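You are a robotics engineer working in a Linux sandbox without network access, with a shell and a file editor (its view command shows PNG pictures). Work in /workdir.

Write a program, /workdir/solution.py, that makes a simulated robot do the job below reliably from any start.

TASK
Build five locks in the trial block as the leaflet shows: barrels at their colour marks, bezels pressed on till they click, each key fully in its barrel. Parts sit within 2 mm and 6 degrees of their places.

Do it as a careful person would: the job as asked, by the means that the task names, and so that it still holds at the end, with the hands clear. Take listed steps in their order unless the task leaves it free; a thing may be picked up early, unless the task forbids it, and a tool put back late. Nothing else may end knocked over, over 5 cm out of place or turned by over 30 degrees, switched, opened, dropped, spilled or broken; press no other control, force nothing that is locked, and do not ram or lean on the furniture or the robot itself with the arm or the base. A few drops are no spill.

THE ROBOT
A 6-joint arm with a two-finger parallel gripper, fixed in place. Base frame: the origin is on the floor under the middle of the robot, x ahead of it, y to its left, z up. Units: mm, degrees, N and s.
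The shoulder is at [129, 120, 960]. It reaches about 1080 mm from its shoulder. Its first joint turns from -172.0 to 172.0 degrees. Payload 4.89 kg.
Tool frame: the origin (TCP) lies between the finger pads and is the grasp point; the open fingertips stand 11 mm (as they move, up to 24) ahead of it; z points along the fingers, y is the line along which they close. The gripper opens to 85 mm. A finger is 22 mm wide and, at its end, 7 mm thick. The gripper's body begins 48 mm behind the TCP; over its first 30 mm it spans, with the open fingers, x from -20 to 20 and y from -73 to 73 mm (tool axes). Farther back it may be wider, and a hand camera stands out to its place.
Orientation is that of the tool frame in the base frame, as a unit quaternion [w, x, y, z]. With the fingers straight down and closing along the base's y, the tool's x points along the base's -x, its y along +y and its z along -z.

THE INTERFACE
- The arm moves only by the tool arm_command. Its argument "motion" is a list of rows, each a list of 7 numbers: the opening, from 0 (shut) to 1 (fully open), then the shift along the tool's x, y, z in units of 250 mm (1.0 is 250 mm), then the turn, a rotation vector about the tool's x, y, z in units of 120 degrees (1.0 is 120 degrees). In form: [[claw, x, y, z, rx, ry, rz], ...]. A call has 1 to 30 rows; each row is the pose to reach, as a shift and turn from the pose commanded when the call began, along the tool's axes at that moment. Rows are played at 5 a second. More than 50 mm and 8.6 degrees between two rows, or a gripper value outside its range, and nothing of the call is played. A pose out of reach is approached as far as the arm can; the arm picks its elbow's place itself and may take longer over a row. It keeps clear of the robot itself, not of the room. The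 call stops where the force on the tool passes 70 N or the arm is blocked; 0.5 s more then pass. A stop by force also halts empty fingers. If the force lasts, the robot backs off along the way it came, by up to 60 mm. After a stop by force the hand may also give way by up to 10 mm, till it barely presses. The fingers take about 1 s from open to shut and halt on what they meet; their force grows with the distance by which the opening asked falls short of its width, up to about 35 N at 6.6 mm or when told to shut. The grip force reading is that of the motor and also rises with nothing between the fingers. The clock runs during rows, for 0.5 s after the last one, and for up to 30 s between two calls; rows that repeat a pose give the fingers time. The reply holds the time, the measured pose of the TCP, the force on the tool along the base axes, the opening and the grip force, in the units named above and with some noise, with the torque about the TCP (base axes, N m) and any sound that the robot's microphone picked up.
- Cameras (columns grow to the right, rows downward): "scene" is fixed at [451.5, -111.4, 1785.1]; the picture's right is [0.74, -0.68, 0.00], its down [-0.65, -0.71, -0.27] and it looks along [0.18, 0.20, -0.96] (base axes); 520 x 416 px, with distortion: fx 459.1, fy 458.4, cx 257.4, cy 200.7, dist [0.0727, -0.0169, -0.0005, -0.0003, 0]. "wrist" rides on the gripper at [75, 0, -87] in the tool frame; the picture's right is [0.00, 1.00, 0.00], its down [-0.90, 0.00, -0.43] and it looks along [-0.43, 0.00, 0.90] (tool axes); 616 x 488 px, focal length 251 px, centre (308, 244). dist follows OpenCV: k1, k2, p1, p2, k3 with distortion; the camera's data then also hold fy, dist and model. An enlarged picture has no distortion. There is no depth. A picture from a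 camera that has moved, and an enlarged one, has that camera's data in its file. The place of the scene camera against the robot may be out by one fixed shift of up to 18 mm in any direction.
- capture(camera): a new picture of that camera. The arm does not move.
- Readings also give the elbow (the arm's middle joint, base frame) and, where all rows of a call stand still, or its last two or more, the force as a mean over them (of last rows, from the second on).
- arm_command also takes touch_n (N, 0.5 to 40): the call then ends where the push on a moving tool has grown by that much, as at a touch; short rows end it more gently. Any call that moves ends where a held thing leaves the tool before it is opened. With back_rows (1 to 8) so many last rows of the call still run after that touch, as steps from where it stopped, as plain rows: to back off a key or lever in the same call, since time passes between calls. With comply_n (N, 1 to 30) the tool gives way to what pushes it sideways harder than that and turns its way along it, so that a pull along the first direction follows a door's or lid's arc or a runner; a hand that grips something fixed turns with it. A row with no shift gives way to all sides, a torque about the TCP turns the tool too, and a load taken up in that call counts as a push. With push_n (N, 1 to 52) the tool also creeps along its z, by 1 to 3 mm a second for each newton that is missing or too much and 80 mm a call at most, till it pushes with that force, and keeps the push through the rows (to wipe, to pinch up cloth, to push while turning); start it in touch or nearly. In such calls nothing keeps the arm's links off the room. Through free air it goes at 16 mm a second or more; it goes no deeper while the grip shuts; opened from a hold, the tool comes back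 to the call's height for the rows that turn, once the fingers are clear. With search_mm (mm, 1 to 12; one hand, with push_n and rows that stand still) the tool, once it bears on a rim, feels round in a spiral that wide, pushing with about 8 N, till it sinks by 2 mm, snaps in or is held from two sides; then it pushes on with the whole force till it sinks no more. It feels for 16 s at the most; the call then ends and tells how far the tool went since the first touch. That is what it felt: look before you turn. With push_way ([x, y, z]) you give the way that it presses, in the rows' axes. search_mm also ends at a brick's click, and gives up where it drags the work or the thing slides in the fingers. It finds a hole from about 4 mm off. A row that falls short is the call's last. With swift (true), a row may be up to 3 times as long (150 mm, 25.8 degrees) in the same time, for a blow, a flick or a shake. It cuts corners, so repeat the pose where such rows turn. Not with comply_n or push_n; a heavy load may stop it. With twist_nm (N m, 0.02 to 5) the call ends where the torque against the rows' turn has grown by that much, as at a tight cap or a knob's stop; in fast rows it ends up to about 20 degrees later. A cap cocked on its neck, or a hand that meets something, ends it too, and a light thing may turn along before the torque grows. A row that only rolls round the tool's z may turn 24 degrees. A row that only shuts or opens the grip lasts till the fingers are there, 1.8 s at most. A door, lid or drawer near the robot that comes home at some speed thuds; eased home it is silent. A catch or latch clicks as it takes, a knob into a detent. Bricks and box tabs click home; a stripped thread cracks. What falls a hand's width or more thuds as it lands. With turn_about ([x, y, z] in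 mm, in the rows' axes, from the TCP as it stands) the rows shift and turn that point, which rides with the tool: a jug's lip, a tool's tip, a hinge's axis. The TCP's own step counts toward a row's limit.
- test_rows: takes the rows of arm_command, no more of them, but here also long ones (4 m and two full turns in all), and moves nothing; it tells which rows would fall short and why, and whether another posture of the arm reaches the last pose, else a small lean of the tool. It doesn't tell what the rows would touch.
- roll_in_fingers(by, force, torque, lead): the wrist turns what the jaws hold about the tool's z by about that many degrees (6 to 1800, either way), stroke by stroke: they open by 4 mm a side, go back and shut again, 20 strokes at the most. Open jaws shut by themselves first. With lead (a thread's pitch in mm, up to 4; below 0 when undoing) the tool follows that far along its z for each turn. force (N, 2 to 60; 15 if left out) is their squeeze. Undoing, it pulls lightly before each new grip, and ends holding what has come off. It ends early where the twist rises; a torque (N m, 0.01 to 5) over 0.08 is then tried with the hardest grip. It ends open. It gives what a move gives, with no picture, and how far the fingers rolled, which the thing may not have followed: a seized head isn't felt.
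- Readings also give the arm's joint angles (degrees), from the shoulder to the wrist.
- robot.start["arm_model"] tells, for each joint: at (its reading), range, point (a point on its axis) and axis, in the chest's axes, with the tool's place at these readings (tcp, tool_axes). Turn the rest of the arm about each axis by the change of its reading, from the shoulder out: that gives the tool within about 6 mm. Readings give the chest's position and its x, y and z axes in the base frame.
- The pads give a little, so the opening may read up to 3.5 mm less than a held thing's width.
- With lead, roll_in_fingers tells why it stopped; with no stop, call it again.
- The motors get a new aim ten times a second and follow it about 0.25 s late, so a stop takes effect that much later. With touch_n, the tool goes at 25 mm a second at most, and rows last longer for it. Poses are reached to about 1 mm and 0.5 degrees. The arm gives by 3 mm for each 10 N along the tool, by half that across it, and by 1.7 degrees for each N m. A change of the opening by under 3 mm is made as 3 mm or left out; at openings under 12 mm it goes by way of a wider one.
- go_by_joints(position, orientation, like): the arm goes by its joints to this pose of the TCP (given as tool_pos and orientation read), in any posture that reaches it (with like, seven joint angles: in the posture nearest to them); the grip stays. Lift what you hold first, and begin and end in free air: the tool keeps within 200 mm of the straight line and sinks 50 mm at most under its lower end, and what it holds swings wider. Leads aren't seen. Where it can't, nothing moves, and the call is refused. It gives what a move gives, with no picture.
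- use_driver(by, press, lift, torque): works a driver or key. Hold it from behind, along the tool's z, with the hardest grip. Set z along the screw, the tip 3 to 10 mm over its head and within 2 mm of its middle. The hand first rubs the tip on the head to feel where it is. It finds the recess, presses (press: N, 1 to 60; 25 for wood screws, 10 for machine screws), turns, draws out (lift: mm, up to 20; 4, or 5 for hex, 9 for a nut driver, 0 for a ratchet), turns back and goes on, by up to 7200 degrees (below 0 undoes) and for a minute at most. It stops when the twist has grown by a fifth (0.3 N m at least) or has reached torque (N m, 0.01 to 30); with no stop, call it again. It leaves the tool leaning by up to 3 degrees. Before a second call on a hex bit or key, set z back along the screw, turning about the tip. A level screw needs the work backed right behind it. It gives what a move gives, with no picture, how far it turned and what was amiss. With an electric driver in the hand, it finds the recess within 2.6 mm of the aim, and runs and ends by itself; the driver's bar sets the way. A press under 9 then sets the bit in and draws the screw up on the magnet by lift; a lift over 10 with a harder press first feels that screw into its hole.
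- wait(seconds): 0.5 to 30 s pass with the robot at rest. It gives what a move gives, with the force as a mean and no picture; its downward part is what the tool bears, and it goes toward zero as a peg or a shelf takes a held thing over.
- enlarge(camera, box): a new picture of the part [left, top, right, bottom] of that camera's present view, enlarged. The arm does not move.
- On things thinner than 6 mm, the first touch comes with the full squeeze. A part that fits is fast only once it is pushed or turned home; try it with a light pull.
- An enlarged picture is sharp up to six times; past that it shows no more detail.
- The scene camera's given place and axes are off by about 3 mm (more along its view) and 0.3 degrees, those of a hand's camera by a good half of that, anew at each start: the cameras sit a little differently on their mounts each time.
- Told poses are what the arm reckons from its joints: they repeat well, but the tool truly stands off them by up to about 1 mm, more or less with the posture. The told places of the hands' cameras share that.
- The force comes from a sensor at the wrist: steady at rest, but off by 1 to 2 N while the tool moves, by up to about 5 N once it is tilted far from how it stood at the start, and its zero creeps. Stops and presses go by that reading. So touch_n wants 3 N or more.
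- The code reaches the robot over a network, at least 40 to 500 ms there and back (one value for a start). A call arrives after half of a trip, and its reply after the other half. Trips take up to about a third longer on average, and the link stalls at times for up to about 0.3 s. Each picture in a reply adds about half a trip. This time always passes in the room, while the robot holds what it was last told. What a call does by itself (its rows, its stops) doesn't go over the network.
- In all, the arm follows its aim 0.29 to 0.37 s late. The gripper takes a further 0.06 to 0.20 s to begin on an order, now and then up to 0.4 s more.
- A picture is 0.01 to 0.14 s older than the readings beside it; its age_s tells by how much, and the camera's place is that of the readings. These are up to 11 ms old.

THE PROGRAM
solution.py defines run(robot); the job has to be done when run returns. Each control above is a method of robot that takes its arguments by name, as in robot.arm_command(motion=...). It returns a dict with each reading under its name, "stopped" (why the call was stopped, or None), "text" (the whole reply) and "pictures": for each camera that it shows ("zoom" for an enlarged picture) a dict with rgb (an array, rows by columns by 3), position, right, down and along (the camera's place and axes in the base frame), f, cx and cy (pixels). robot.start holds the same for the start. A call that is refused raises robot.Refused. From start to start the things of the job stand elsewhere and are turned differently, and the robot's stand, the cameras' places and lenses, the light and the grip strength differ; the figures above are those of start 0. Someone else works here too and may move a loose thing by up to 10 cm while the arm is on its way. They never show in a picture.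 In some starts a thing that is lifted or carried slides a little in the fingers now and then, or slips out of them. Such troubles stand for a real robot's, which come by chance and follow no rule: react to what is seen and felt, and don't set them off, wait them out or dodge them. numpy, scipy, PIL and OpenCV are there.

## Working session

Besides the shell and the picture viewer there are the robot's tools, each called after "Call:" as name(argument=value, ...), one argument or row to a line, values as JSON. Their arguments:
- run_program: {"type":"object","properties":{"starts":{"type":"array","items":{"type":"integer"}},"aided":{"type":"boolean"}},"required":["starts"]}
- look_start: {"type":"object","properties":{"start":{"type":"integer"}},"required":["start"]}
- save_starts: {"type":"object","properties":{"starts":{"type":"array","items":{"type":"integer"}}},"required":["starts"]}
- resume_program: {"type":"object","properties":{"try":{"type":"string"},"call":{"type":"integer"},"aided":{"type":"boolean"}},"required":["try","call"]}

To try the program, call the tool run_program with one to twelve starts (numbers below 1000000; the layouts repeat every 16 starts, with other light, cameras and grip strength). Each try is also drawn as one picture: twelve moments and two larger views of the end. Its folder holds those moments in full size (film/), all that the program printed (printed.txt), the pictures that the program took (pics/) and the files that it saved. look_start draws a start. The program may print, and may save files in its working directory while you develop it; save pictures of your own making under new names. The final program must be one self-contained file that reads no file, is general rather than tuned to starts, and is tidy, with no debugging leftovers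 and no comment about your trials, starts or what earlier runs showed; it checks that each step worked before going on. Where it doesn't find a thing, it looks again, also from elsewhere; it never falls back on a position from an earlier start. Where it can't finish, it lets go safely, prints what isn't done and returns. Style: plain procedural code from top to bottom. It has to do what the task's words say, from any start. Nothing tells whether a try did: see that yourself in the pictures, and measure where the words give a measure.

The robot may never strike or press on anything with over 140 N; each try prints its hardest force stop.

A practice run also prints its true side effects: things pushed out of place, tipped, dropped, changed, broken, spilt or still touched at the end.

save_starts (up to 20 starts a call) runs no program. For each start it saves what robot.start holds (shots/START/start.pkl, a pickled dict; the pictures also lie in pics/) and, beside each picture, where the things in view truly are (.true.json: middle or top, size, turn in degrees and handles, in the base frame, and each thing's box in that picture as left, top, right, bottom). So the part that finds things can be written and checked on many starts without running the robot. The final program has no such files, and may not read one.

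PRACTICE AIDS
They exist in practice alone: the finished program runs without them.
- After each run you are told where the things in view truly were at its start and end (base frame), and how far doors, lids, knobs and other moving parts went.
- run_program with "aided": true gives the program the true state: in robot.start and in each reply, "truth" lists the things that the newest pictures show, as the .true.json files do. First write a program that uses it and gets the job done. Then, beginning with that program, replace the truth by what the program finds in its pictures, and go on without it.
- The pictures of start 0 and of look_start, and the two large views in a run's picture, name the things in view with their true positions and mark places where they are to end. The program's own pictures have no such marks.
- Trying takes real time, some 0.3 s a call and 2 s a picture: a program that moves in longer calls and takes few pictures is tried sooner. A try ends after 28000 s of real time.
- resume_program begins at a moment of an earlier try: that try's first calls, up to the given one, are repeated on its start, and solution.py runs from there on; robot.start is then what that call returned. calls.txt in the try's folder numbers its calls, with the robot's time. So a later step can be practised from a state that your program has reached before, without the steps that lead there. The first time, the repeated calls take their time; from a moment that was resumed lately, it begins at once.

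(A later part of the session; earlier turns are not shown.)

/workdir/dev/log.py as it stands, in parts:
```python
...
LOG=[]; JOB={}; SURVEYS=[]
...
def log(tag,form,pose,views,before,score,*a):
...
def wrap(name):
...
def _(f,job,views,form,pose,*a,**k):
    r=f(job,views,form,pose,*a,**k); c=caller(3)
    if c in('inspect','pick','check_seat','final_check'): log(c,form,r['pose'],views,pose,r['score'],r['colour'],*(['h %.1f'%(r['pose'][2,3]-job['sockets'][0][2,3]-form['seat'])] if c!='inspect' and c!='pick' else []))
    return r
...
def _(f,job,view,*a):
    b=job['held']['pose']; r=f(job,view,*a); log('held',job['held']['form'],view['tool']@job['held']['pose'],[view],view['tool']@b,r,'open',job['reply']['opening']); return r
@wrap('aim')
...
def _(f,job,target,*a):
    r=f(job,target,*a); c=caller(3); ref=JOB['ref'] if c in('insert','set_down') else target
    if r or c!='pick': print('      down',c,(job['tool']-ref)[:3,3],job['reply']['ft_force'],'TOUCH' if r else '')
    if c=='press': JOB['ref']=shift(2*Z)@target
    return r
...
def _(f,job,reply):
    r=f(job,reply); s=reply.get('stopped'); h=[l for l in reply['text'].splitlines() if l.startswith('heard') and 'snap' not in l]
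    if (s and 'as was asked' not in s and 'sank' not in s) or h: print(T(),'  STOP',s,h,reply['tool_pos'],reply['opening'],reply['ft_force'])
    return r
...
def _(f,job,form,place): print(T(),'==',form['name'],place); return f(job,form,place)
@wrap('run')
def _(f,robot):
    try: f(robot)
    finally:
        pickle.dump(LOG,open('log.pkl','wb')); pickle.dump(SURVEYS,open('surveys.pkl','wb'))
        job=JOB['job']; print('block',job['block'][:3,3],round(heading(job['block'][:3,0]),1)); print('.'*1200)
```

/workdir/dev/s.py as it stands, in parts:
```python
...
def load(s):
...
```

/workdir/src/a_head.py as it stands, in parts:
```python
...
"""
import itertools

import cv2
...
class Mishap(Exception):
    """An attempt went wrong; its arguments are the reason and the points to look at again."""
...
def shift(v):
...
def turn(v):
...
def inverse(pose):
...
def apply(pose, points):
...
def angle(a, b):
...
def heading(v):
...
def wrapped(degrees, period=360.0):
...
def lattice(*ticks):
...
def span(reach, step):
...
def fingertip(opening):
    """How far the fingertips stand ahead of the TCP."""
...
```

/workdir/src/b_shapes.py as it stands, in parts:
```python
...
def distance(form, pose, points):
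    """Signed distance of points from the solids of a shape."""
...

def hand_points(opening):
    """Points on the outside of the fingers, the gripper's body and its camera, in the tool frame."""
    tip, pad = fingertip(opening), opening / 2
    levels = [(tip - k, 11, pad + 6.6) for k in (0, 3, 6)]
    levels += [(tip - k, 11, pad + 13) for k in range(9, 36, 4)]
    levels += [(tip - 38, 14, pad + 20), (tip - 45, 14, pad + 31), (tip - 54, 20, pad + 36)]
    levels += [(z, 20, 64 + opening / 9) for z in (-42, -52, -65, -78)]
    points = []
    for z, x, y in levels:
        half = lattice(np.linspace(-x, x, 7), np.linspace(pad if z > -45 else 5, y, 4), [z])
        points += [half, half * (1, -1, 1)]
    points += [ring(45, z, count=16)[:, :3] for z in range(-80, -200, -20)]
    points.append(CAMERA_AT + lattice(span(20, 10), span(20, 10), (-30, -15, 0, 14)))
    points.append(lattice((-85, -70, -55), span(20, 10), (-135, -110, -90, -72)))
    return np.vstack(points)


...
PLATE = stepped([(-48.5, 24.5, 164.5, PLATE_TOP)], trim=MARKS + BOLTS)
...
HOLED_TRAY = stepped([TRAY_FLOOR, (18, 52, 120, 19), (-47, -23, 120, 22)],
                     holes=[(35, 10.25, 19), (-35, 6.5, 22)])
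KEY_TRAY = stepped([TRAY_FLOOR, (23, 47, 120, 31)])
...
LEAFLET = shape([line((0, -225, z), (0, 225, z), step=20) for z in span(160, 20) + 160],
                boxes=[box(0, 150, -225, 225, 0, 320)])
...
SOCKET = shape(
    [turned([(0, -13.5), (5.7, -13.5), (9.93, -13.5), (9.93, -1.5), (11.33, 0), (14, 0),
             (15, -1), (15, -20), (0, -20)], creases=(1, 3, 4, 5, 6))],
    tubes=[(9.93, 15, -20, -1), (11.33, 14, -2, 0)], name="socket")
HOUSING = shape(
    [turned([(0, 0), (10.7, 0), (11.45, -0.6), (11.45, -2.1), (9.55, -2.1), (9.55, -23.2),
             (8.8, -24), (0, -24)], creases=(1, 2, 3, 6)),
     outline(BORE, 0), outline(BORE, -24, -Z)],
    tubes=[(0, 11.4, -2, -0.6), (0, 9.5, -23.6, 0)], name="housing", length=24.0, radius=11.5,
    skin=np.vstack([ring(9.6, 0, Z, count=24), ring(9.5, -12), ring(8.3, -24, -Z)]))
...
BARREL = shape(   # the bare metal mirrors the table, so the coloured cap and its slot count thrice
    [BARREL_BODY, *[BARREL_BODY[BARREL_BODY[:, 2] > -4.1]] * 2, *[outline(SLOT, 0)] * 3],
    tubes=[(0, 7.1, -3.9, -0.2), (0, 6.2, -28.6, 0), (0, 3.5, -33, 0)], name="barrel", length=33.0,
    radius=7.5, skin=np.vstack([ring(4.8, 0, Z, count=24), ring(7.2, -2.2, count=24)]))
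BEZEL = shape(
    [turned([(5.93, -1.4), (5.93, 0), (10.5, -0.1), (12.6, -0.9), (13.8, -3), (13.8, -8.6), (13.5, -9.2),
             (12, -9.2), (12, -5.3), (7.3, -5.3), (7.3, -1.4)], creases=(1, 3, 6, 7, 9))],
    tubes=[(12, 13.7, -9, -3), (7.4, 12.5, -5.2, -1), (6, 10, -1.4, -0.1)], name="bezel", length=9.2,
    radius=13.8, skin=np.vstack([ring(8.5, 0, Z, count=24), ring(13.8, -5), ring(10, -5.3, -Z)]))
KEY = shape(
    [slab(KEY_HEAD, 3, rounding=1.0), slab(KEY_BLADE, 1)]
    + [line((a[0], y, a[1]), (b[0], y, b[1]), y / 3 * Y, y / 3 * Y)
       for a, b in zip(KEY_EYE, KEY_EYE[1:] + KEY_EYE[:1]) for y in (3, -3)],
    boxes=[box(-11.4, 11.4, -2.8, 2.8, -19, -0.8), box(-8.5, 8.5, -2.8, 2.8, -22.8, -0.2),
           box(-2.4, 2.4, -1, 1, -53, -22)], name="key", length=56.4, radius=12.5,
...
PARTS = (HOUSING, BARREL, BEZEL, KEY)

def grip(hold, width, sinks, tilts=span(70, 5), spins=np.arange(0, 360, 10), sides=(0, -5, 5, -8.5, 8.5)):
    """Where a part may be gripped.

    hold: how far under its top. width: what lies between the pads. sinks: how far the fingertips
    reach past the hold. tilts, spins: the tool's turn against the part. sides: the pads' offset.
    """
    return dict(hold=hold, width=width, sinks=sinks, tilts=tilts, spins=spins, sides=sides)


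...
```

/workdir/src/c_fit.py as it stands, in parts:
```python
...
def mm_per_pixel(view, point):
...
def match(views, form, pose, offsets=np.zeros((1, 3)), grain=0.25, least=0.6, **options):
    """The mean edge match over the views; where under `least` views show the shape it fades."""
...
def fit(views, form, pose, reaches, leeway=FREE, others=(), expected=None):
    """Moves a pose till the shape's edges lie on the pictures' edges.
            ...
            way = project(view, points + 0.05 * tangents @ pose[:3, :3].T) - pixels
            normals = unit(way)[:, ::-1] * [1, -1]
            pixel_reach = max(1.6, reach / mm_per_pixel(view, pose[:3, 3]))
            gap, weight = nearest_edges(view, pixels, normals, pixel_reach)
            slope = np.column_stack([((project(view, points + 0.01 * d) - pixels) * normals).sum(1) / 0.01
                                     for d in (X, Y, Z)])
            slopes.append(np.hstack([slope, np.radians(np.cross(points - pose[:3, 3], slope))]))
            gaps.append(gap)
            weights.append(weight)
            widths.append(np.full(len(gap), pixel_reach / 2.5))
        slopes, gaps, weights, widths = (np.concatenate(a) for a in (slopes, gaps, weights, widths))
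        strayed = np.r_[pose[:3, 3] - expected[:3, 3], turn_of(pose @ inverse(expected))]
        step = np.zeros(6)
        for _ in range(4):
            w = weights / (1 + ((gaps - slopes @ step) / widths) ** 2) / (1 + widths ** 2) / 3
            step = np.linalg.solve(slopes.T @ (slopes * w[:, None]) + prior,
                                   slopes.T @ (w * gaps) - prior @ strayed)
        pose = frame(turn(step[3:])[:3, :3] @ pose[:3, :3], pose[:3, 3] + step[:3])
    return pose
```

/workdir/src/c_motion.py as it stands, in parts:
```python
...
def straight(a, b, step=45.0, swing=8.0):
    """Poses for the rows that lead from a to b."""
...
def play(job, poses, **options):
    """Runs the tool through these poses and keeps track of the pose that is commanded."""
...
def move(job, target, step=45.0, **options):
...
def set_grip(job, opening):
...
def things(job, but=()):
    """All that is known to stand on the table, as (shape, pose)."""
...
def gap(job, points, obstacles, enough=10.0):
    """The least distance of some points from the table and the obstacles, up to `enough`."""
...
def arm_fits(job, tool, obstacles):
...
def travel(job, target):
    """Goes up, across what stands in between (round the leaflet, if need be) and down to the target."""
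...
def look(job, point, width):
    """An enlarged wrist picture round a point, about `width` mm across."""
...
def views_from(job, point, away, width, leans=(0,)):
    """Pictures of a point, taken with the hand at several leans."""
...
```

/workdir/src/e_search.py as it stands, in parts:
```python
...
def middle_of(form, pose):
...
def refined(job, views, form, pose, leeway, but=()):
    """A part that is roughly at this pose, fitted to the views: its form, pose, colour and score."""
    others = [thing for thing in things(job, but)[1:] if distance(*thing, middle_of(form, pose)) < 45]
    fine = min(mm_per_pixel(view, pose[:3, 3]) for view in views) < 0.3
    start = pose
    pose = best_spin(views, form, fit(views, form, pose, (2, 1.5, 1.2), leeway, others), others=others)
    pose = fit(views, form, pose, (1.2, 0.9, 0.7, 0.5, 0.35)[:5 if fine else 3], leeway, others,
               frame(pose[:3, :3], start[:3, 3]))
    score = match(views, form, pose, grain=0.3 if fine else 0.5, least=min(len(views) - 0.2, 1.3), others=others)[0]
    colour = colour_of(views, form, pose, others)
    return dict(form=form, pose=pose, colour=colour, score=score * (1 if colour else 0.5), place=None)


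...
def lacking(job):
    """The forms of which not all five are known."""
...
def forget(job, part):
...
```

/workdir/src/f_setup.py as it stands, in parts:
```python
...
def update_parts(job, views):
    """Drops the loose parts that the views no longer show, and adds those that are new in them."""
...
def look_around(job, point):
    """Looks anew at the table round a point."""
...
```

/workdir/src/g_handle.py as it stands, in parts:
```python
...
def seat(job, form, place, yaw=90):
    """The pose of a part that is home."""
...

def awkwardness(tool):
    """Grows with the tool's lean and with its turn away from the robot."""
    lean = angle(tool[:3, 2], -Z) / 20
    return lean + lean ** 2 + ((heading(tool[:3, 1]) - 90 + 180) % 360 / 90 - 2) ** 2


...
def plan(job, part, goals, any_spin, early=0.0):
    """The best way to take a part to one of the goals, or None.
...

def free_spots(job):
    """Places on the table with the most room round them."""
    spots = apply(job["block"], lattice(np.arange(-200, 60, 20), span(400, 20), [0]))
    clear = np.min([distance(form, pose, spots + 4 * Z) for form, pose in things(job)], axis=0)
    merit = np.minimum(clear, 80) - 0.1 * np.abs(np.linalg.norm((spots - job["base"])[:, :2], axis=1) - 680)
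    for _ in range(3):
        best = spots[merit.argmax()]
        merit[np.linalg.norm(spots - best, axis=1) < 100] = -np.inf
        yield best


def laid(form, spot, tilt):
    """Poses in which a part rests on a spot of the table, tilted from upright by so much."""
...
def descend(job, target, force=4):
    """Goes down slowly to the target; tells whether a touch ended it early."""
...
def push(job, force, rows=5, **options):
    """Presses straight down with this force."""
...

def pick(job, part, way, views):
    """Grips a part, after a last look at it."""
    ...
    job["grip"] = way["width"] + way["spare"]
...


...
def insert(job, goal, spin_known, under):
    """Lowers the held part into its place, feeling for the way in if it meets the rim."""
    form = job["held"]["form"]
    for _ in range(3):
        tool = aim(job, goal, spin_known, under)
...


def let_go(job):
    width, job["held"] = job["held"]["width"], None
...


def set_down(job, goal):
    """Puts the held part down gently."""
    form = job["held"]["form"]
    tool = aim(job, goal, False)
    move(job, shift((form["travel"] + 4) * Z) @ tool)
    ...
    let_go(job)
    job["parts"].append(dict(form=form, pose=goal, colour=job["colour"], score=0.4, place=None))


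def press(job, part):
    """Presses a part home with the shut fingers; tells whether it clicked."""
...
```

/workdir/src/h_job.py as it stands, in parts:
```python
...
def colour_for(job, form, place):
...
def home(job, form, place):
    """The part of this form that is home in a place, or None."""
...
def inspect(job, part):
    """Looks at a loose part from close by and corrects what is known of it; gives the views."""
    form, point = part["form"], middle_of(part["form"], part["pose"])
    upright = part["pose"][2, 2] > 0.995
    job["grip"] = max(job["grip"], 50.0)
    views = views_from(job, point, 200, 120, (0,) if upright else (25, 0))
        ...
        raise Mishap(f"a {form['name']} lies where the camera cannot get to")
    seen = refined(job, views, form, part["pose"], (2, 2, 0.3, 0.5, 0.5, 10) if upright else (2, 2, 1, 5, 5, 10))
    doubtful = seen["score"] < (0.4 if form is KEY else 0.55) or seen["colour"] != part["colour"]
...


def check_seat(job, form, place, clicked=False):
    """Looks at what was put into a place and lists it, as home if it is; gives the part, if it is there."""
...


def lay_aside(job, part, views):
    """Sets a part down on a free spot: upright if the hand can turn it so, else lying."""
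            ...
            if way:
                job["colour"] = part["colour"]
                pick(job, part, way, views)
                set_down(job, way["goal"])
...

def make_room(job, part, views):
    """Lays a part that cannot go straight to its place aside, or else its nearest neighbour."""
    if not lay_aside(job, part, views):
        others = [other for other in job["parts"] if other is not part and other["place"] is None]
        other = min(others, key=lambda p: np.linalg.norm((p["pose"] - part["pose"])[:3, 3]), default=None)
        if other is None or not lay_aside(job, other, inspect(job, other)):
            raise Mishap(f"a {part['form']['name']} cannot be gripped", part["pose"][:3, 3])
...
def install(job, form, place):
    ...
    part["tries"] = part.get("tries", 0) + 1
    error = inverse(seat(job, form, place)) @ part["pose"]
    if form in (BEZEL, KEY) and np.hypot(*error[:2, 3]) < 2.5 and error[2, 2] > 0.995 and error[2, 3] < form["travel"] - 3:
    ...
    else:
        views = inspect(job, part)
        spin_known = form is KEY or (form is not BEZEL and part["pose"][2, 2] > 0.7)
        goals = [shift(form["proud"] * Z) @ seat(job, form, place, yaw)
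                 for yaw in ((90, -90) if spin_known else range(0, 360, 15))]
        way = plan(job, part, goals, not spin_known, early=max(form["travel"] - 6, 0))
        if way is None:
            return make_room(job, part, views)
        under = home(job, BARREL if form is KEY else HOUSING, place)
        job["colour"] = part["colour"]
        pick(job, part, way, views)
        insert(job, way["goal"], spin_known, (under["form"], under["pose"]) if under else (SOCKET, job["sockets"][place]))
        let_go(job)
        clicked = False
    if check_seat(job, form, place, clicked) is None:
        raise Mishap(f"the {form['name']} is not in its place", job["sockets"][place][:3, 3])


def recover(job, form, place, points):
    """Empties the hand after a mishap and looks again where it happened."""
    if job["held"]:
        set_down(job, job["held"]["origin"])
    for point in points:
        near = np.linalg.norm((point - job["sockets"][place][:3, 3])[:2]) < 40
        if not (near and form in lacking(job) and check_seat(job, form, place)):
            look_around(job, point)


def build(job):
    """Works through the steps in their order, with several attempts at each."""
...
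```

View /workdir/pics/a.png

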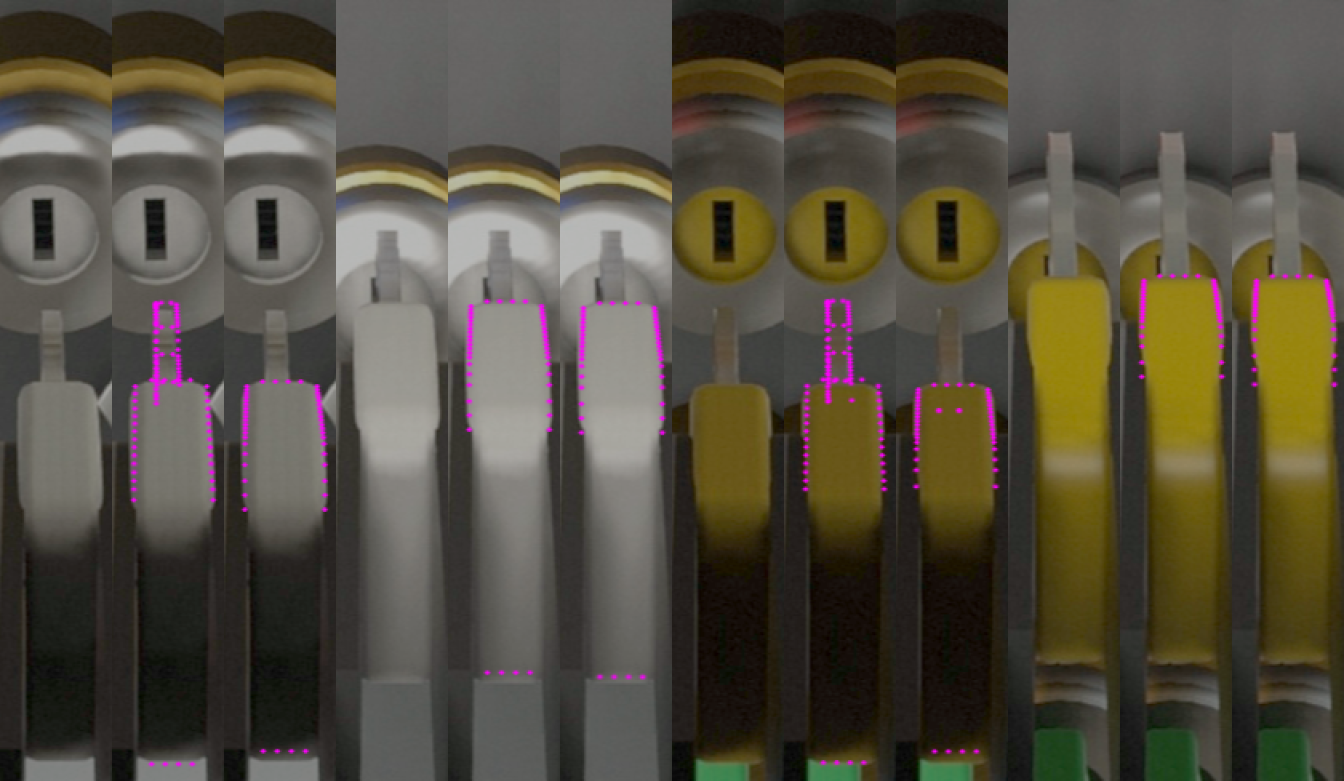

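```bash
cd /workdir
grep -h "target" runs/015_*/printed.txt | sed 's/ *target//' | tr -d '\n' | cut -c1-1500; echo; sed -n '/^1252 == bezel 4/,/^1342/p' runs/015_start53/printed.txt | cut -c1-150 | grep "target\|held"; OMP_NUM_THREADS=1 python3 dev/show.py runs/015_start53 1 2 97 98 103 109
```

```text
 [-0.4  0.3  0. ] [-0.2 -0.   0. ] [-0. -0.  0.] [-0.2 -0.1  0. ] [ 0.1 -0.1  0. ] [0.2 0.1 0. ] [-0.1 -0.   0. ] [0.1 0.2 0. ] [0.3 0.1 0. ] [0. 0. 0.] [ 0.  0. -0.] [0.2 0.2 0. ] [ 0.1 -0.2  0. ] [0.1 0.  0. ] [ 0.7 -0.3  0. ] [0. 0. 0.] [ 0.7 -0.   0. ] [0.4 0.3 0. ] [0.1 0.1 0. ] [ 0.3 -0.3  0. ] [ 0.4 -0.5  0. ] [-0.  0.  0.] [-0.1  0.4  0. ] [0. 0. 0.] [0. 0. 0.] [0. 0. 0.] [0. 0. 0.] [0. 0. 0.] [0. 0. 0.] [0. 0. 0.] [-0.2  0.1  0. ] [-0.1  0.   0. ] [-0.2  0.2  0. ] [-0.4  0.1  0. ] [-0.3 -0.2  0. ] [0.3 0.  0. ] [0. 0. 0.] [0. 0. 0.] [0.6 0.  0. ] [ 0.4 -0.8  0. ] [0. 0. 0.] [ 0.3 -0.2  0. ] [0. 0. 0.] [ 0.2 -0.3  0. ] [-0.4  0.   0. ] [0.1 0.1 0. ] [0.4 0.1 0. ] [ 0.3 -0.3  0. ] [ 0.4 -0.1  0. ] [0. 0. 0.] [-0.3  0.1  0. ] [ 0.  -0.2  0. ] [-0.1  0.   0. ] [0. 0. 0.] [-0.3 -0.3  0. ] [0. 0. 0.] [ 0. -0.  0.] [ 0. -0.  0.] [0. 0. 0.] [0. 0. 0.] [0. 0. 0.] [0. 0. 0.] [0. 0. 0.] [0. 0. 0.] [0. 0. 0.] [0. 0. 0.] [0. 0. 0.] [0. 0. 0.] [0. 0. 0.] [-0.  0.  0.] [0. 0. 0.] [0. 0. 0.] [0. 0. 0.] [0. 0. 0.] [0. 0. 0.] [0. 0. 0.] [0. 0. 0.] [0. 0. 0.] [0. 0. 0.] [0. 0. 0.]

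1269 #97  held bezel [864.4  52.6 818.5] d [-0.4  0.   0.4] turn [ 0.4  0.9 -0. ] tilt 0.5 yaw 10.1 score 0.59 open 26.5
      target [0.4 0.1 0. ]
1296 #98  held bezel [865.8  52.9 818.3] d [-0.1  0.   0.2] turn [0.1 1.3 0. ] tilt 1.0 yaw 10.0 score 0.56 open 26.0
      target [ 0.3 -0.3  0. ]
1315 #99  held bezel [864.3  52.2 818. ] d [-0.6 -0.  -0.3] turn [ 0.1 -0.1 -0. ] tilt 0.3 yaw 10.0 score 0.53 open 25.3
      target [ 0.4 -0.1  0. ]
1342 #100 held bezel [ 641.5 -169.2  777.9] d [ 0.3  0.  -0.4] turn [-0.3 -0.8  0. ] tilt 1.3 yaw 11.3 score 0.53 open 25.3
```

View /workdir/pics/a.png

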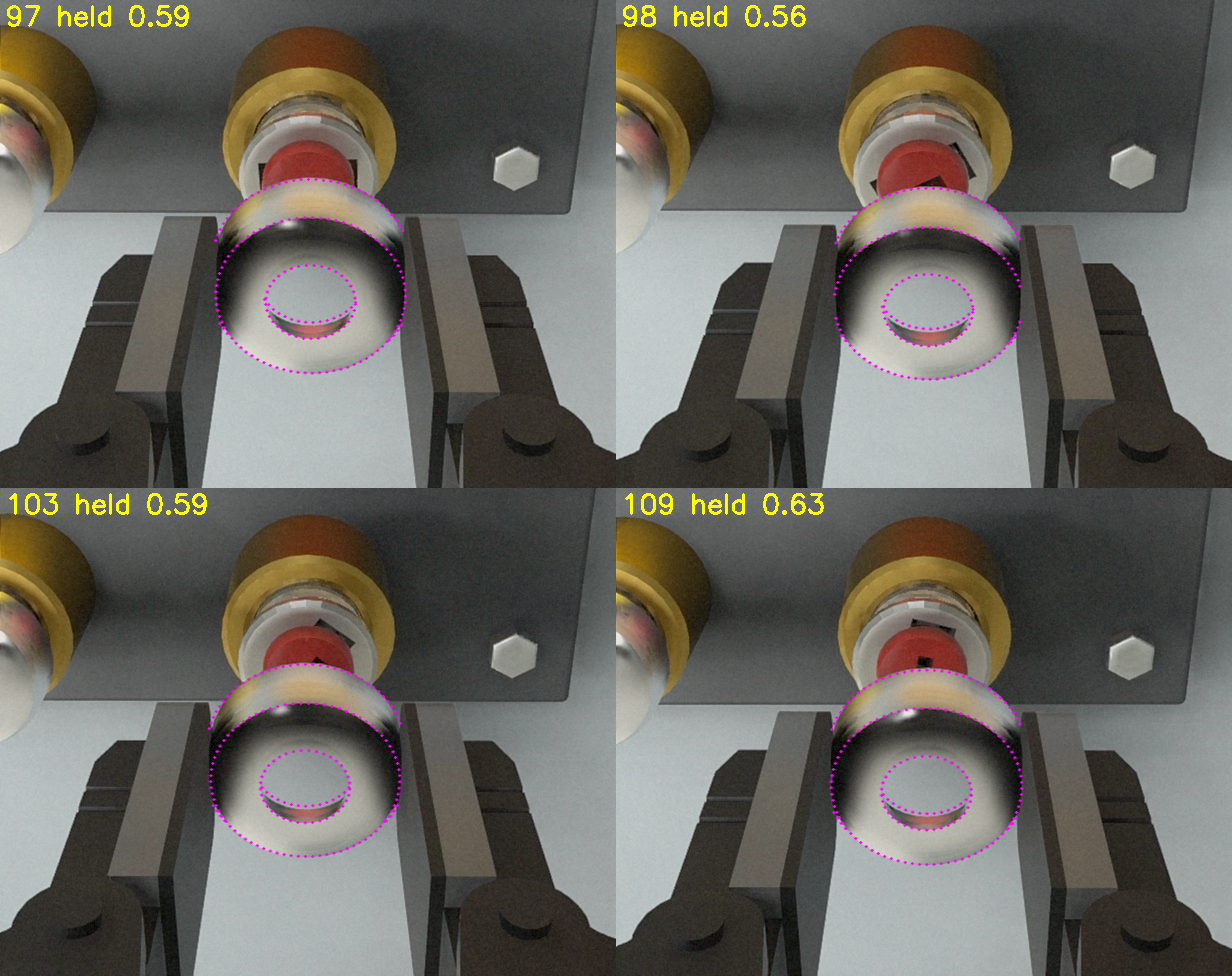

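```bash
cd /workdir
python3 - <<'E'
s=open('src/b_shapes.py').read()
s=s[:s.index("\n\ndef grip(")]
s+='''

def grip(hold, width, sinks, tilts=span(70, 5), sides=(0, -5, 5, -8.5, 8.5)):
    """Where a part may be gripped.

    hold: how far under its top. width: what lies between the pads. sinks: how far the fingertips
    may reach past the hold. tilts: of the tool against the part's axis. sides: the pads' offsets.
    """
    return dict(hold=hold, width=width, sinks=sinks, tilts=tilts, sides=sides)


# seat: the height of a part's top over the socket's when it is home. travel: how far it goes in.
# proud: how far short of home it stays till it is pressed. flats: the turns about its axis at
# which it lies squarely between the pads.
FROM_BELOW = np.r_[-180:-84:5, 85:180:5]
HOUSING.update(seat=9.1, travel=15.0, proud=0.0, flats=np.arange(22.5, 360, 45),
               grips=[grip(1.2, 22.9, (5.5, 3.5)), grip(17, 19.1, (4, 1), FROM_BELOW, (0,))])
BARREL.update(seat=13.0, travel=29.0, proud=0.0, flats=np.arange(11.25, 360, 22.5),
              grips=[grip(2.3, 14.5, (3.5, 2)), grip(18, 12.4, (4, 1), FROM_BELOW, (0,))])
BEZEL.update(seat=14.9, travel=6.2, proud=1.3, flats=np.arange(0, 360, 15),
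             grips=[grip(5.3, 27.6, (2.2, 1), span(180, 5))])
KEY.update(seat=40.1, travel=29.4, proud=0.0, flats=(90, 270),
           grips=[grip(11, 24.0, (7, 4, 1.8, 0.3), span(120, 5))])
'''
s=s.replace('def hand_points(opening):','@functools.lru_cache(maxsize=None)\ndef hand_points(opening):')
open('src/b_shapes.py','w').write(s)
s=open('src/a_head.py').read()
s=s.replace("import itertools\n","import functools\nimport itertools\n")
open('src/a_head.py','w').write(s)

s=open('src/c_fit.py').read()
s=s.replace('''            weights.append(weight)
''','''            weights.append(weight / (1 + (pixel_reach / 2.5) ** 2 + (0.3 / mm_per_pixel(view, pose[:3, 3])) ** 2))
''').replace("/ widths) ** 2) / (1 + widths ** 2) / 3","/ widths) ** 2) / 3")
open('src/c_fit.py','w').write(s)

s=open('src/g_handle.py').read()
a=s.index("def awkwardness(");b=s.index("def free_spots(")
s=s[:a]+'''def is_upright(pose):
    return pose[2, 2] > 0.995


def awkwardness(tools):
    """Grows with the tool's lean and with its turn away from the robot."""
    lean = np.degrees(np.arccos(np.clip(-tools[..., 2, 2], -1, 1))) / 20
    return lean + lean ** 2 + (np.degrees(np.arctan2(tools[..., 0, 1], tools[..., 1, 1])) / 90) ** 2


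def near_things(job, point, but=()):
    return [thing for thing in things(job, but) if distance(*thing, point) < 65]


def fingers_fit(job, tool, width, spare, obstacles):
    """Whether the fingers are clear of the obstacles, both shut on a part and open by `spare` more."""
    points = np.vstack([hand_points(width), hand_points(width + spare)])
    return gap(job, apply(tool, points[points[:, 2] >= -35]), obstacles, 1) > 0.9


def body_fits(job, tool, obstacles):
    """Whether the gripper's body and the arm can come down to this pose."""
    points = hand_points(40)
    return (arm_fits(job, tool, obstacles) and arm_fits(job, shift(70 * Z) @ tool, [])
            and gap(job, apply(tool, points[points[:, 2] < -35]), obstacles, 8) > 6)


def release_height(job, tool, width, most, obstacles):
    """How far short of its goal a part must be let go for the fingers to stay clear, or None."""
    return next((short for short in (0, 1.5, 3, 4.5, 6, 9, 12, 15, 18)
                 if short <= most and fingers_fit(job, shift(short * Z) @ tool, width, 7, obstacles)), None)


def grasps(part):
    """The ways to come at a part from above, the handiest first, as (cost, grip, the hand at its hold)."""
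    form, pose, options = part["form"], part["pose"], []
    if form is KEY or abs(pose[2, 2]) > 0.995:
        spins = [(0, spin) for spin in form["flats"]]
        spins += [(4, spin + 22.5) for spin in form["flats"] if form is HOUSING]
    else:
        spins = [(0, heading(pose[2, :3]) + spin + back) for spin in span(24, 12) for back in (0, 180)]
    for rank, how in enumerate(form["grips"]):
        for (cost, spin), tilt in itertools.product(spins, how["tilts"]):
            hand = turn(spin * Z) @ shift(-how["hold"] * Z) @ turn((180 + tilt) * Y)
            tool = pose @ hand
            if tool[2, 2] < -0.55 and abs(tool[2, 1]) < 0.45:
                options.append((cost + awkwardness(tool) + 10 * abs(tool[2, 1]) + 3 * rank, how, hand))
    return sorted(options, key=lambda option: option[0])


def plan(job, part, goals, any_spin, early=0.0):
    """The best way to take a part to one of the goals, or None.

    With any_spin the part's turn about its own axis is free. It may be let go `early` mm short.
    """
    everything, goals, best = things(job, [part]), np.array(goals), dict(cost=np.inf)
    here, there = (near_things(job, pose[:3, 3], [part]) for pose in (part["pose"], goals[0]))
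    for cost, how, hand in grasps(part):
        width, ends = how["width"], goals @ turn((90 - heading(hand[:3, 1])) * any_spin * Z)
        costs = cost + 1.3 * awkwardness(ends @ hand)
        reach = hand @ shift(-fingertip(width) * Z)
        if costs.min() > best["cost"] or not body_fits(job, part["pose"] @ reach, everything):
            continue
        k = next((k for k in np.argsort(costs) if costs[k] < best["cost"] and (ends[k] @ hand)[2, 2] < -0.3
                  and body_fits(job, shift(early / 2 * Z) @ ends[k] @ reach, everything)), None)
        for (rank, sink), side in itertools.product(enumerate(how["sinks"]), () if k is None else how["sides"]):
            total, grasp = costs[k] + 1.5 * rank + abs(side) / 4, reach @ shift((side, 0, sink))
            tool = part["pose"] @ grasp
            if total > best["cost"] or not fingers_fit(job, tool, width, 5, here):
                continue
            short = release_height(job, ends[k] @ grasp, width, early, there)
            spare = next(spare for spare in (15, 11, 8, 5) if fingers_fit(job, tool, width, spare, here))
            total += (15 - spare) / 3 + (np.inf if short is None else short / 6)
            if total < best["cost"]:
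                best = dict(cost=total, grasp=grasp, width=width, spare=max(spare - 3, 5), goal=ends[k])
    return best if "grasp" in best else None


'''+s[b:]
a=s.index("def pick(");b=s.index("def let_go(")
s=s[:a]+'''def close_on(job, tool, width):
    """Goes down round a part and shuts the fingers on it."""
    spare, above = job["grip"] - width, job["aim"]
    if move(job, shift(16 * Z) @ tool, touch_n=6)["stopped"] or descend(job, tool):
        if job["tool"][2, 3] > tool[2, 3] + 3:
            move(job, above)
            raise Mishap("the fingers met something on their way down", tool[:3, 3])
        move(job, shift(1.1 * Z) @ job["tool"])
    opening = set_grip(job, 0)
    if not -4.5 < opening - width < 2:
        set_grip(job, max(opening, width) + spare)
        move(job, above)
        raise Mishap("the fingers did not close on the part", tool[:3, 3])


def pick(job, part, way, views):
    """Grips a part, after a last look at it."""
    form, middle = part["form"], middle_of(part["form"], part["pose"])
    job["grip"] = way["width"] + way["spare"]
    travel(job, shift(45 * Z) @ part["pose"] @ way["grasp"])
    view = look(job, middle, 75)
    seen = refined(job, views + [view], form, part["pose"], (1, 1, 0.15, 0.3, 0.3, 5), [part])
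    if match([view], form, seen["pose"], others=things(job, [part])[1:])[0] < 0.2:
        forget(job, part)
        raise Mishap(f"a {form['name']} is no longer where it was", middle)
    hold = apply(way["grasp"], (0, 0, fingertip(way["width"])))
    tool = shift(apply(seen["pose"], hold) - apply(part["pose"], hold)) @ part["pose"] @ way["grasp"]
    close_on(job, tool, way["width"])
    landed = apply(inverse(job["tool"]), tool[:3, 3]) * (1, 0, 1)
    job["held"] = dict(part, pose=shift(landed) @ inverse(way["grasp"]), width=way["width"], origin=seen["pose"])
    forget(job, part)


def measure_hold(job, view):
    """Finds how the held part sits in the fingers; tells whether it has slid there."""
    held, axes = job["held"], view["tool"][:3, :3]
    form, expected = held["form"], view["tool"] @ held["pose"]

    def fitted(pose, *leeway):
        both = np.kron(np.eye(2), axes)
        own_axis = np.r_[0, 0, 0, pose[:3, 2]] * (form is not KEY) * 10
        stiffness = both @ np.diag(1 / np.square(leeway)) @ both.T + np.outer(own_axis, own_axis)
        pose = fit([view], form, pose, (1.5, 1, 0.7, 0.5, 0.35, 0.25), stiffness)
        return match([view], form, pose)[0], pose

    pads, slides, guesses = shift((fingertip(held["width"]) - 4) * Z), lattice(span(8, 0.5), [0], span(8, 0.5)), []
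    for tilt in span(24, 6):
        pose = view["tool"] @ pads @ turn(tilt * Y) @ inverse(pads) @ held["pose"]
        scores = match([view], form, pose, slides @ axes.T, grain=0.4, most=250)
        scores -= 0.012 * np.linalg.norm(slides, axis=1) + 0.004 * abs(tilt)
        guesses.append((scores.max(), shift(axes @ slides[scores.argmax()]) @ pose))
    score, pose = fitted(expected, 0.3, 0.4, 0.6, 0.7, 1.2, 1.5)
    slid_score, slid_pose = fitted(max(guesses, key=lambda guess: guess[0])[1], 1.5, 0.4, 1.5, 1, 6, 2)
    slid = slid_score > max(score + 0.08, 0.3)
    if slid or score > 0.2:
        held["pose"] = inverse(view["tool"]) @ (slid_pose if slid else pose)
    return slid


def aim(job, goal, under=None):
    """Brings the held part over its goal and gives the tool's pose there, corrected by a picture."""
    held = job["held"]
    form = held["form"]
    hover = shift((form["travel"] + 20) * Z) @ goal
    for _ in range(3):
        travel(job, hover @ inverse(held["pose"]))
        view = look(job, middle_of(form, hover) - 8 * Z, 95)
        if not measure_hold(job, view):
            break
    if under is not None:
        others = [(form, view["tool"] @ held["pose"]), *(t for t in things(job)[1:] if t[1] is not under[1])]
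        seen = fit([view], *under, (1.2, 0.8, 0.5, 0.35, 0.25), (0.3, 0.3, 0.1, 0.01, 0.01, 3), others)
        if match([view], under[0], seen, others=others)[0] > 0.3:
            goal = shift((seen[:3, 3] - under[1][:3, 3]) * (1, 1, 0)) @ goal
    return goal @ inverse(held["pose"])


def insert(job, goal, under):
    """Lowers the held part into its place; where it meets the rim, it lifts and tries a little aside."""
    form = job["held"]["form"]
    rim = 2.6 if form is BEZEL else form["travel"]
    for asides in ([(0, 0), (-1, 0), (1, 0)], [(0, 0), (0, 1), (0, -1), (-2, 0), (2, 0)],
                   [(0, 0), (-1, 1), (1, -1), (1, 1), (-1, -1)]):
        tool = aim(job, goal, under)
        short = release_height(job, tool, job["held"]["width"], most_early(form), near_things(job, goal[:3, 3]))
        if short is None or not body_fits(job, shift(short * Z) @ tool, things(job)):
            break
        for aside in asides:
            there = shift(np.array(aside) @ [np.cross(Z, tool[:3, 1]), tool[:3, 1]]) @ tool
            move(job, shift((form["travel"] + 3.5) * Z) @ there)
            descend(job, shift((short or -0.8) * Z) @ there)
            if short + 1.5 < job["tool"][2, 3] - tool[2, 3] < rim - 1.8 or (form is KEY and not job["reply"]["stopped"]):
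                push(job, 15 if form is KEY else 7, rows=10)
                push(job, 1, rows=3)
            if job["tool"][2, 3] - tool[2, 3] < max(rim - 7, short + 1.6):
                return
            move(job, shift((form["travel"] + 3.5) * Z) @ there)
    raise Mishap(f"a {form['name']} does not go in", goal[:3, 3])


'''+s[b:]
s=s.replace('''def is_upright(pose):''','''def most_early(form):
    """How far short of home a part may be let go, still guided by what it goes into."""
    return max(form["travel"] - 7, 0)


def is_upright(pose):''')
s=s.replace("tool = aim(job, goal, False)","tool = aim(job, goal)")
s=s.replace('''    form = job["held"]["form"]
    tool = aim(job, goal)''','''    form, colour = job["held"]["form"], job["held"]["colour"]
    tool = aim(job, goal)''').replace('colour=job["colour"]','colour=colour')
s+='''

def straighten(job, part, place):
    """Turns a housing or barrel in its place, without lifting it, till it lies along the block."""
    form, how = part["form"], part["form"]["grips"][0]
    error = wrapped(heading(part["pose"][:3, 0]) - heading(job["block"][:3, 1]), 180)
    back = shift(part["pose"][:3, 3]) @ turn(-error * Z) @ shift(-part["pose"][:3, 3])
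    depth = shift((how["hold"] + how["sinks"][0] - fingertip(how["width"])) * -Z)
    tools = [part["pose"] @ turn(spin * Z) @ depth @ turn(180 * Y) for spin in form["flats"]]
    tool = min(tools, key=lambda tool: awkwardness(tool) + awkwardness(back @ tool))
    job["grip"] = how["width"] + 4.5
    travel(job, shift(25 * Z) @ tool)
    close_on(job, tool, how["width"])
    play(job, straight(job["aim"], back @ job["aim"]) + [back @ job["aim"]])
    set_grip(job, how["width"] + 6)
    move(job, shift(30 * Z) @ job["aim"], 20)
'''
open('src/g_handle.py','w').write(s)

s=open('src/h_job.py').read()
s=s.replace('''    upright = part["pose"][2, 2] > 0.995
''','''    upright = is_upright(part["pose"])
''').replace("(2, 2, 0.3, 0.5, 0.5, 10) if upright","(2, 2, 0.15, 0.3, 0.3, 10) if upright")
a=s.index("def check_seat(");b=s.index("def lay_aside(")
s=s[:a]+'''def see_seat(job, form, place):
    """The part of this form that sits in a place, by pictures, or None."""
    goal = seat(job, form, place)
    job["grip"] = max(job["grip"], 50.0)
    views = views_from(job, goal[:3, 3], 175, 80, (28, 0))
    heights = np.outer(np.arange(-1.2, form["travel"], 0.4), Z)
    pose = shift(heights[match(views, form, goal, heights, grain=0.4, others=things(job)[1:]).argmax()]) @ goal
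    part = refined(job, views, form, pose, (0.6, 0.6, 2, 0.7, 0.7, 10)) if views else None
    return part if part and part["score"] > 0.35 else None


def finish(job, form, place, clicks):
    """Checks a part that was put into a place, and presses it home or turns it straight if it needs that."""
    goal = seat(job, form, place)
    for attempt in range(5):
        part = see_seat(job, form, place)
        if part is None:
            raise Mishap(f"no {form['name']} is seen in its place", goal[:3, 3])
        error = inverse(goal) @ part["pose"]
        centred = np.hypot(*error[:2, 3]) < 1.8 and is_upright(error)
        high, spun = error[2, 3] > 1.6, abs(wrapped(heading(error[:3, 0]), 180)) > 2.5 + 0.5 * attempt
        if not centred or part["colour"] != colour_for(job, form, place):
            break
        if form in (BEZEL, KEY) and (high or (job["clicks"] == clicks and attempt < 2)):
            press(job, part)
        elif high:
            break
        else:
            part["pose"] = goal @ shift(error[:3, 3] * (1, 1, 0)) @ turn(heading(error[:3, 0]) * Z)
            if form is BEZEL or not spun:
                part["place"] = place
                break
            straighten(job, part, place)
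    job["parts"].append(part)


'''+s[b:]
s=s.replace('''                job["colour"] = part["colour"]
''','')
s=s.replace('''        others = [other for other in job["parts"] if other is not part and other["place"] is None]
''','''        others = [other for other in job["parts"] if other is not part and other["place"] is None
                  and other["form"] is not KEY and np.linalg.norm((other["pose"] - part["pose"])[:3, 3]) < 55]
''')
a=s.index('    error = inverse(seat(job, form, place)) @ part["pose"]');b=s.index("def build(")
s=s[:a]+'''    views = inspect(job, part)
    aligned = form is KEY or (form is not BEZEL and is_upright(part["pose"]))
    goals = [shift(form["proud"] * Z) @ seat(job, form, place, yaw) for yaw in ((90, -90) if aligned else range(0, 360, 15))]
    way = plan(job, part, goals, not aligned, most_early(form))
    if way is None:
        return make_room(job, part, views)
    under, clicks = home(job, BARREL if form is KEY else HOUSING, place), job["clicks"]
    pick(job, part, way, views)
    insert(job, way["goal"], (under["form"], under["pose"]) if under else (SOCKET, job["sockets"][place]))
    let_go(job)
    finish(job, form, place, clicks)


def recover(job, form, place, points):
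    """Empties the hand after a mishap and looks again where it happened."""
    if job["held"]:
        set_down(job, job["held"]["origin"])
    for point in points:
        near = np.linalg.norm((point - job["sockets"][place][:3, 3])[:2]) < 40
        if near and form in lacking(job) and see_seat(job, form, place):
            finish(job, form, place, job["clicks"])
        else:
            look_around(job, point)


'''+s[b:]
open('src/h_job.py','w').write(s)

s=open('dev/log.py').read()
s=s.replace("'check_seat'","'see_seat'")
s=s.replace("view['tool']@b,r,'open',job['reply']['opening'])","view['tool']@b,match([view],job['held']['form'],view['tool']@job['held']['pose'])[0],'open',job['reply']['opening'],'SLID' if r else '')")
s=s.replace("if r or c!='pick'","if r or c!='close_on'")
s=s.replace("""    r=f(job,reply); s=""","""    if time.time()-T0>LIMIT: raise SystemError('watchdog')
    r=f(job,reply); s=""").replace("LOG=[];","T0=time.time(); LIMIT=1500; LOG=[];")
s=s.replace("@wrap('run')","@wrap('straighten')\ndef _(f,job,part,place): print('      STRAIGHTEN'); return f(job,part,place)\n@wrap('run')")
s=s.replace("print('.'*1200)","print('real %.0f s'%(time.time()-T0)); print(' '*1500)")
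open('dev/log.py','w').write(s)
E
cat > dev/t27.py <<'E'
exec(open('/workdir/dev/lib.py').read())
F={f['name']:f for f in PARTS}
def state(run,k=0):
    st,V=pickle.load(open(run+'/surveys.pkl','rb'))[k]; job=pickle.loads(st)
    for v in V: v['rgb']=cv2.imdecode(v['rgb'],1)
    for p in job['parts']: p['form']=F[p['form']['name']]
    job['leaflet']=LEAFLET,job['leaflet'][1]
    job['fixtures']=[(min((PLATE,HOLED_TRAY,KEY_TRAY),key=lambda g:abs(len(g['edges'])-len(f['edges']))),p) for f,p in job['fixtures']]
    return job,V
def showplan(job,part,place):
    form=part['form']; aligned=form is KEY or (form is not BEZEL and is_upright(part['pose']))
    goals=[shift(form["proud"]*Z)@seat(job,form,place,yaw) for yaw in ((90,-90) if aligned else range(0,360,15))]
    t=time.time(); r=plan(job,part,goals,not aligned,most_early(form))
    if not r: return 'NONE %.1fs'%(time.time()-t)
    p,g=part['pose']@r['grasp'],r['goal']@r['grasp']
    return '%.1fs c%.0f sp%d pick %.0f/%.0f put %.0f/%.0f %s'%(time.time()-t,r['cost'],r['spare'],angle(p[:3,2],-Z),wrapped(heading(p[:3,1])-90),angle(g[:3,2],-Z),wrapped(heading(g[:3,1])-90),inverse(r['grasp'])[:3,3].round())
if __name__=='__main__':
    job,V=state('runs/015_start53'); update_parts(job,V)
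    for p in job['parts'][::3]: print(p['form']['name'],showplan(job,p,2))
    job['parts']=[p for p in job['parts'] if p['form'] is KEY]
    spot=next(free_spots(job)); print(spot)
    for form,tilt in ((KEY,88),(HOUSING,87),(BARREL,88),(BEZEL,180),(BEZEL,90)):
        for pose in laid(form,spot,tilt)[::3]:
            print(form['name'],tilt,pose[:3,2].round(1),*[showplan(job,dict(form=form,pose=pose),k) for k in (0,4)],sep=' | ')
E
OMP_NUM_THREADS=1 timeout 500 python3 dev/t27.py
```

```text
key 0.0s c0 sp12 pick 2/-2 put 0/-0 [-0.  0.  6.]
key 0.0s c1 sp12 pick 2/-2 put 0/-0 [-0.  0.  6.]
bezel 0.1s c0 sp12 pick 0/-2 put 0/-0 [-0.  0. 16.]
barrel 0.0s c0 sp12 pick 0/-6 put 0/-11 [-0. -0. 18.]
bezel 0.1s c0 sp12 pick 0/1 put 0/-0 [-0.  0. 16.]
housing 0.1s c0 sp12 pick 0/47 put 0/-23 [-0. -0. 17.]
barrel 0.1s c0 sp12 pick 0/-17 put 0/34 [-0. -0. 18.]
[664.81 340.08 740.28]
key | 88 | [ 0. -1.  0.] | 0.1s c24 sp12 pick 43/-90 put 45/-0 [-16.   0.  16.] | 0.1s c24 sp12 pick 43/-90 put 45/-0 [-16.   0.  16.]
key | 88 | [ 1. -0.  0.] | 0.1s c23 sp12 pick 43/0 put 45/-0 [-16.   0.  16.] | 0.1s c23 sp12 pick 43/0 put 45/-0 [-16.   0.  16.]
key | 88 | [0. 1. 0.] | 0.1s c24 sp12 pick 43/90 put 45/-0 [-16.   0.  16.] | 0.1s c24 sp12 pick 43/90 put 45/-0 [-16.   0.  16.]
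key | 88 | [-1.  0.  0.] | 0.1s c27 sp12 pick 43/-180 put 45/-0 [-16.   0.  16.] | 0.1s c27 sp12 pick 43/-180 put 45/-0 [-16.   0.  16.]
housing | 87 | [1.  0.  0.1] | 0.2s c18 sp12 pick 42/0 put 45/-0 [-1.  0. 20.] | 0.2s c18 sp12 pick 42/0 put 45/-0 [-1.  0. 20.]
housing | 87 | [0.  1.  0.1] | 0.4s c19 sp12 pick 42/90 put 45/-0 [-1.  0. 20.] | 0.3s c19 sp12 pick 42/90 put 45/-0 [-1.  0. 20.]
housing | 87 | [-1.   0.   0.1] | 0.2s c19 sp12 pick 42/0 put 45/75 [ 1. -0. 20.] | 0.2s c19 sp12 pick 42/0 put 45/75 [ 1. -0. 20.]
housing | 87 | [-0.  -1.   0.1] | 0.3s c19 sp12 pick 42/-90 put 45/-0 [-1.  0. 20.] | 0.3s c19 sp12 pick 42/-90 put 45/-0 [-1.  0. 20.]
barrel | 88 | [1. 0. 0.] | 0.2s c20 sp12 pick 43/0 put 45/-0 [-7.  0. 21.] | 0.2s c20 sp12 pick 43/0 put 45/-0 [-7.  0. 21.]
barrel | 88 | [0. 1. 0.] | 0.3s c20 sp12 pick 48/90 put 40/-0 [-10.   0.  19.] | 0.4s c20 sp12 pick 48/90 put 40/-0 [-10.   0.  19.]
barrel | 88 | [-1.  0.  0.] | 0.2s c20 sp12 pick 43/0 put 45/75 [ 7.  0. 21.] | 0.2s c20 sp12 pick 43/0 put 45/75 [ 7.  0. 21.]
barrel | 88 | [-0. -1.  0.] | 0.3s c21 sp12 pick 43/-90 put 45/-0 [-7.  0. 21.] | 0.3s c21 sp12 pick 43/-90 put 45/-0 [-7.  0. 21.]
bezel | 180 | [ 0.  0. -1.] | NONE 0.9s | NONE 0.9s
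bezel | 180 | [ 0.  0. -1.] | NONE 0.9s | NONE 1.0s
bezel | 180 | [-0.  0. -1.] | NONE 0.9s | NONE 1.0s
bezel | 180 | [-0. -0. -1.] | NONE 1.0s | NONE 1.0s
bezel | 90 | [1. 0. 0.] | 0.2s c17 sp12 pick 45/0 put 45/-0 [-4. -0. 18.] | 0.2s c17 sp12 pick 45/0 put 45/-0 [-4. -0. 18.]
bezel | 90 | [0. 1. 0.] | 0.3s c18 sp12 pick 50/90 put 40/-0 [-3.  0. 17.] | 0.2s c18 sp12 pick 50/90 put 40/-0 [-3.  0. 17.]
bezel | 90 | [-1.  0.  0.] | 0.2s c18 sp12 pick 45/0 put 45/75 [ 4.  0. 18.] | 0.1s c18 sp12 pick 45/0 put 45/75 [ 4.  0. 18.]
bezel | 90 | [-0. -1.  0.] | 0.3s c18 sp12 pick 45/-90 put 45/-0 [-4. -0. 18.] | 0.2s c18 sp12 pick 45/-90 put 45/-0 [-4. -0. 18.]
```

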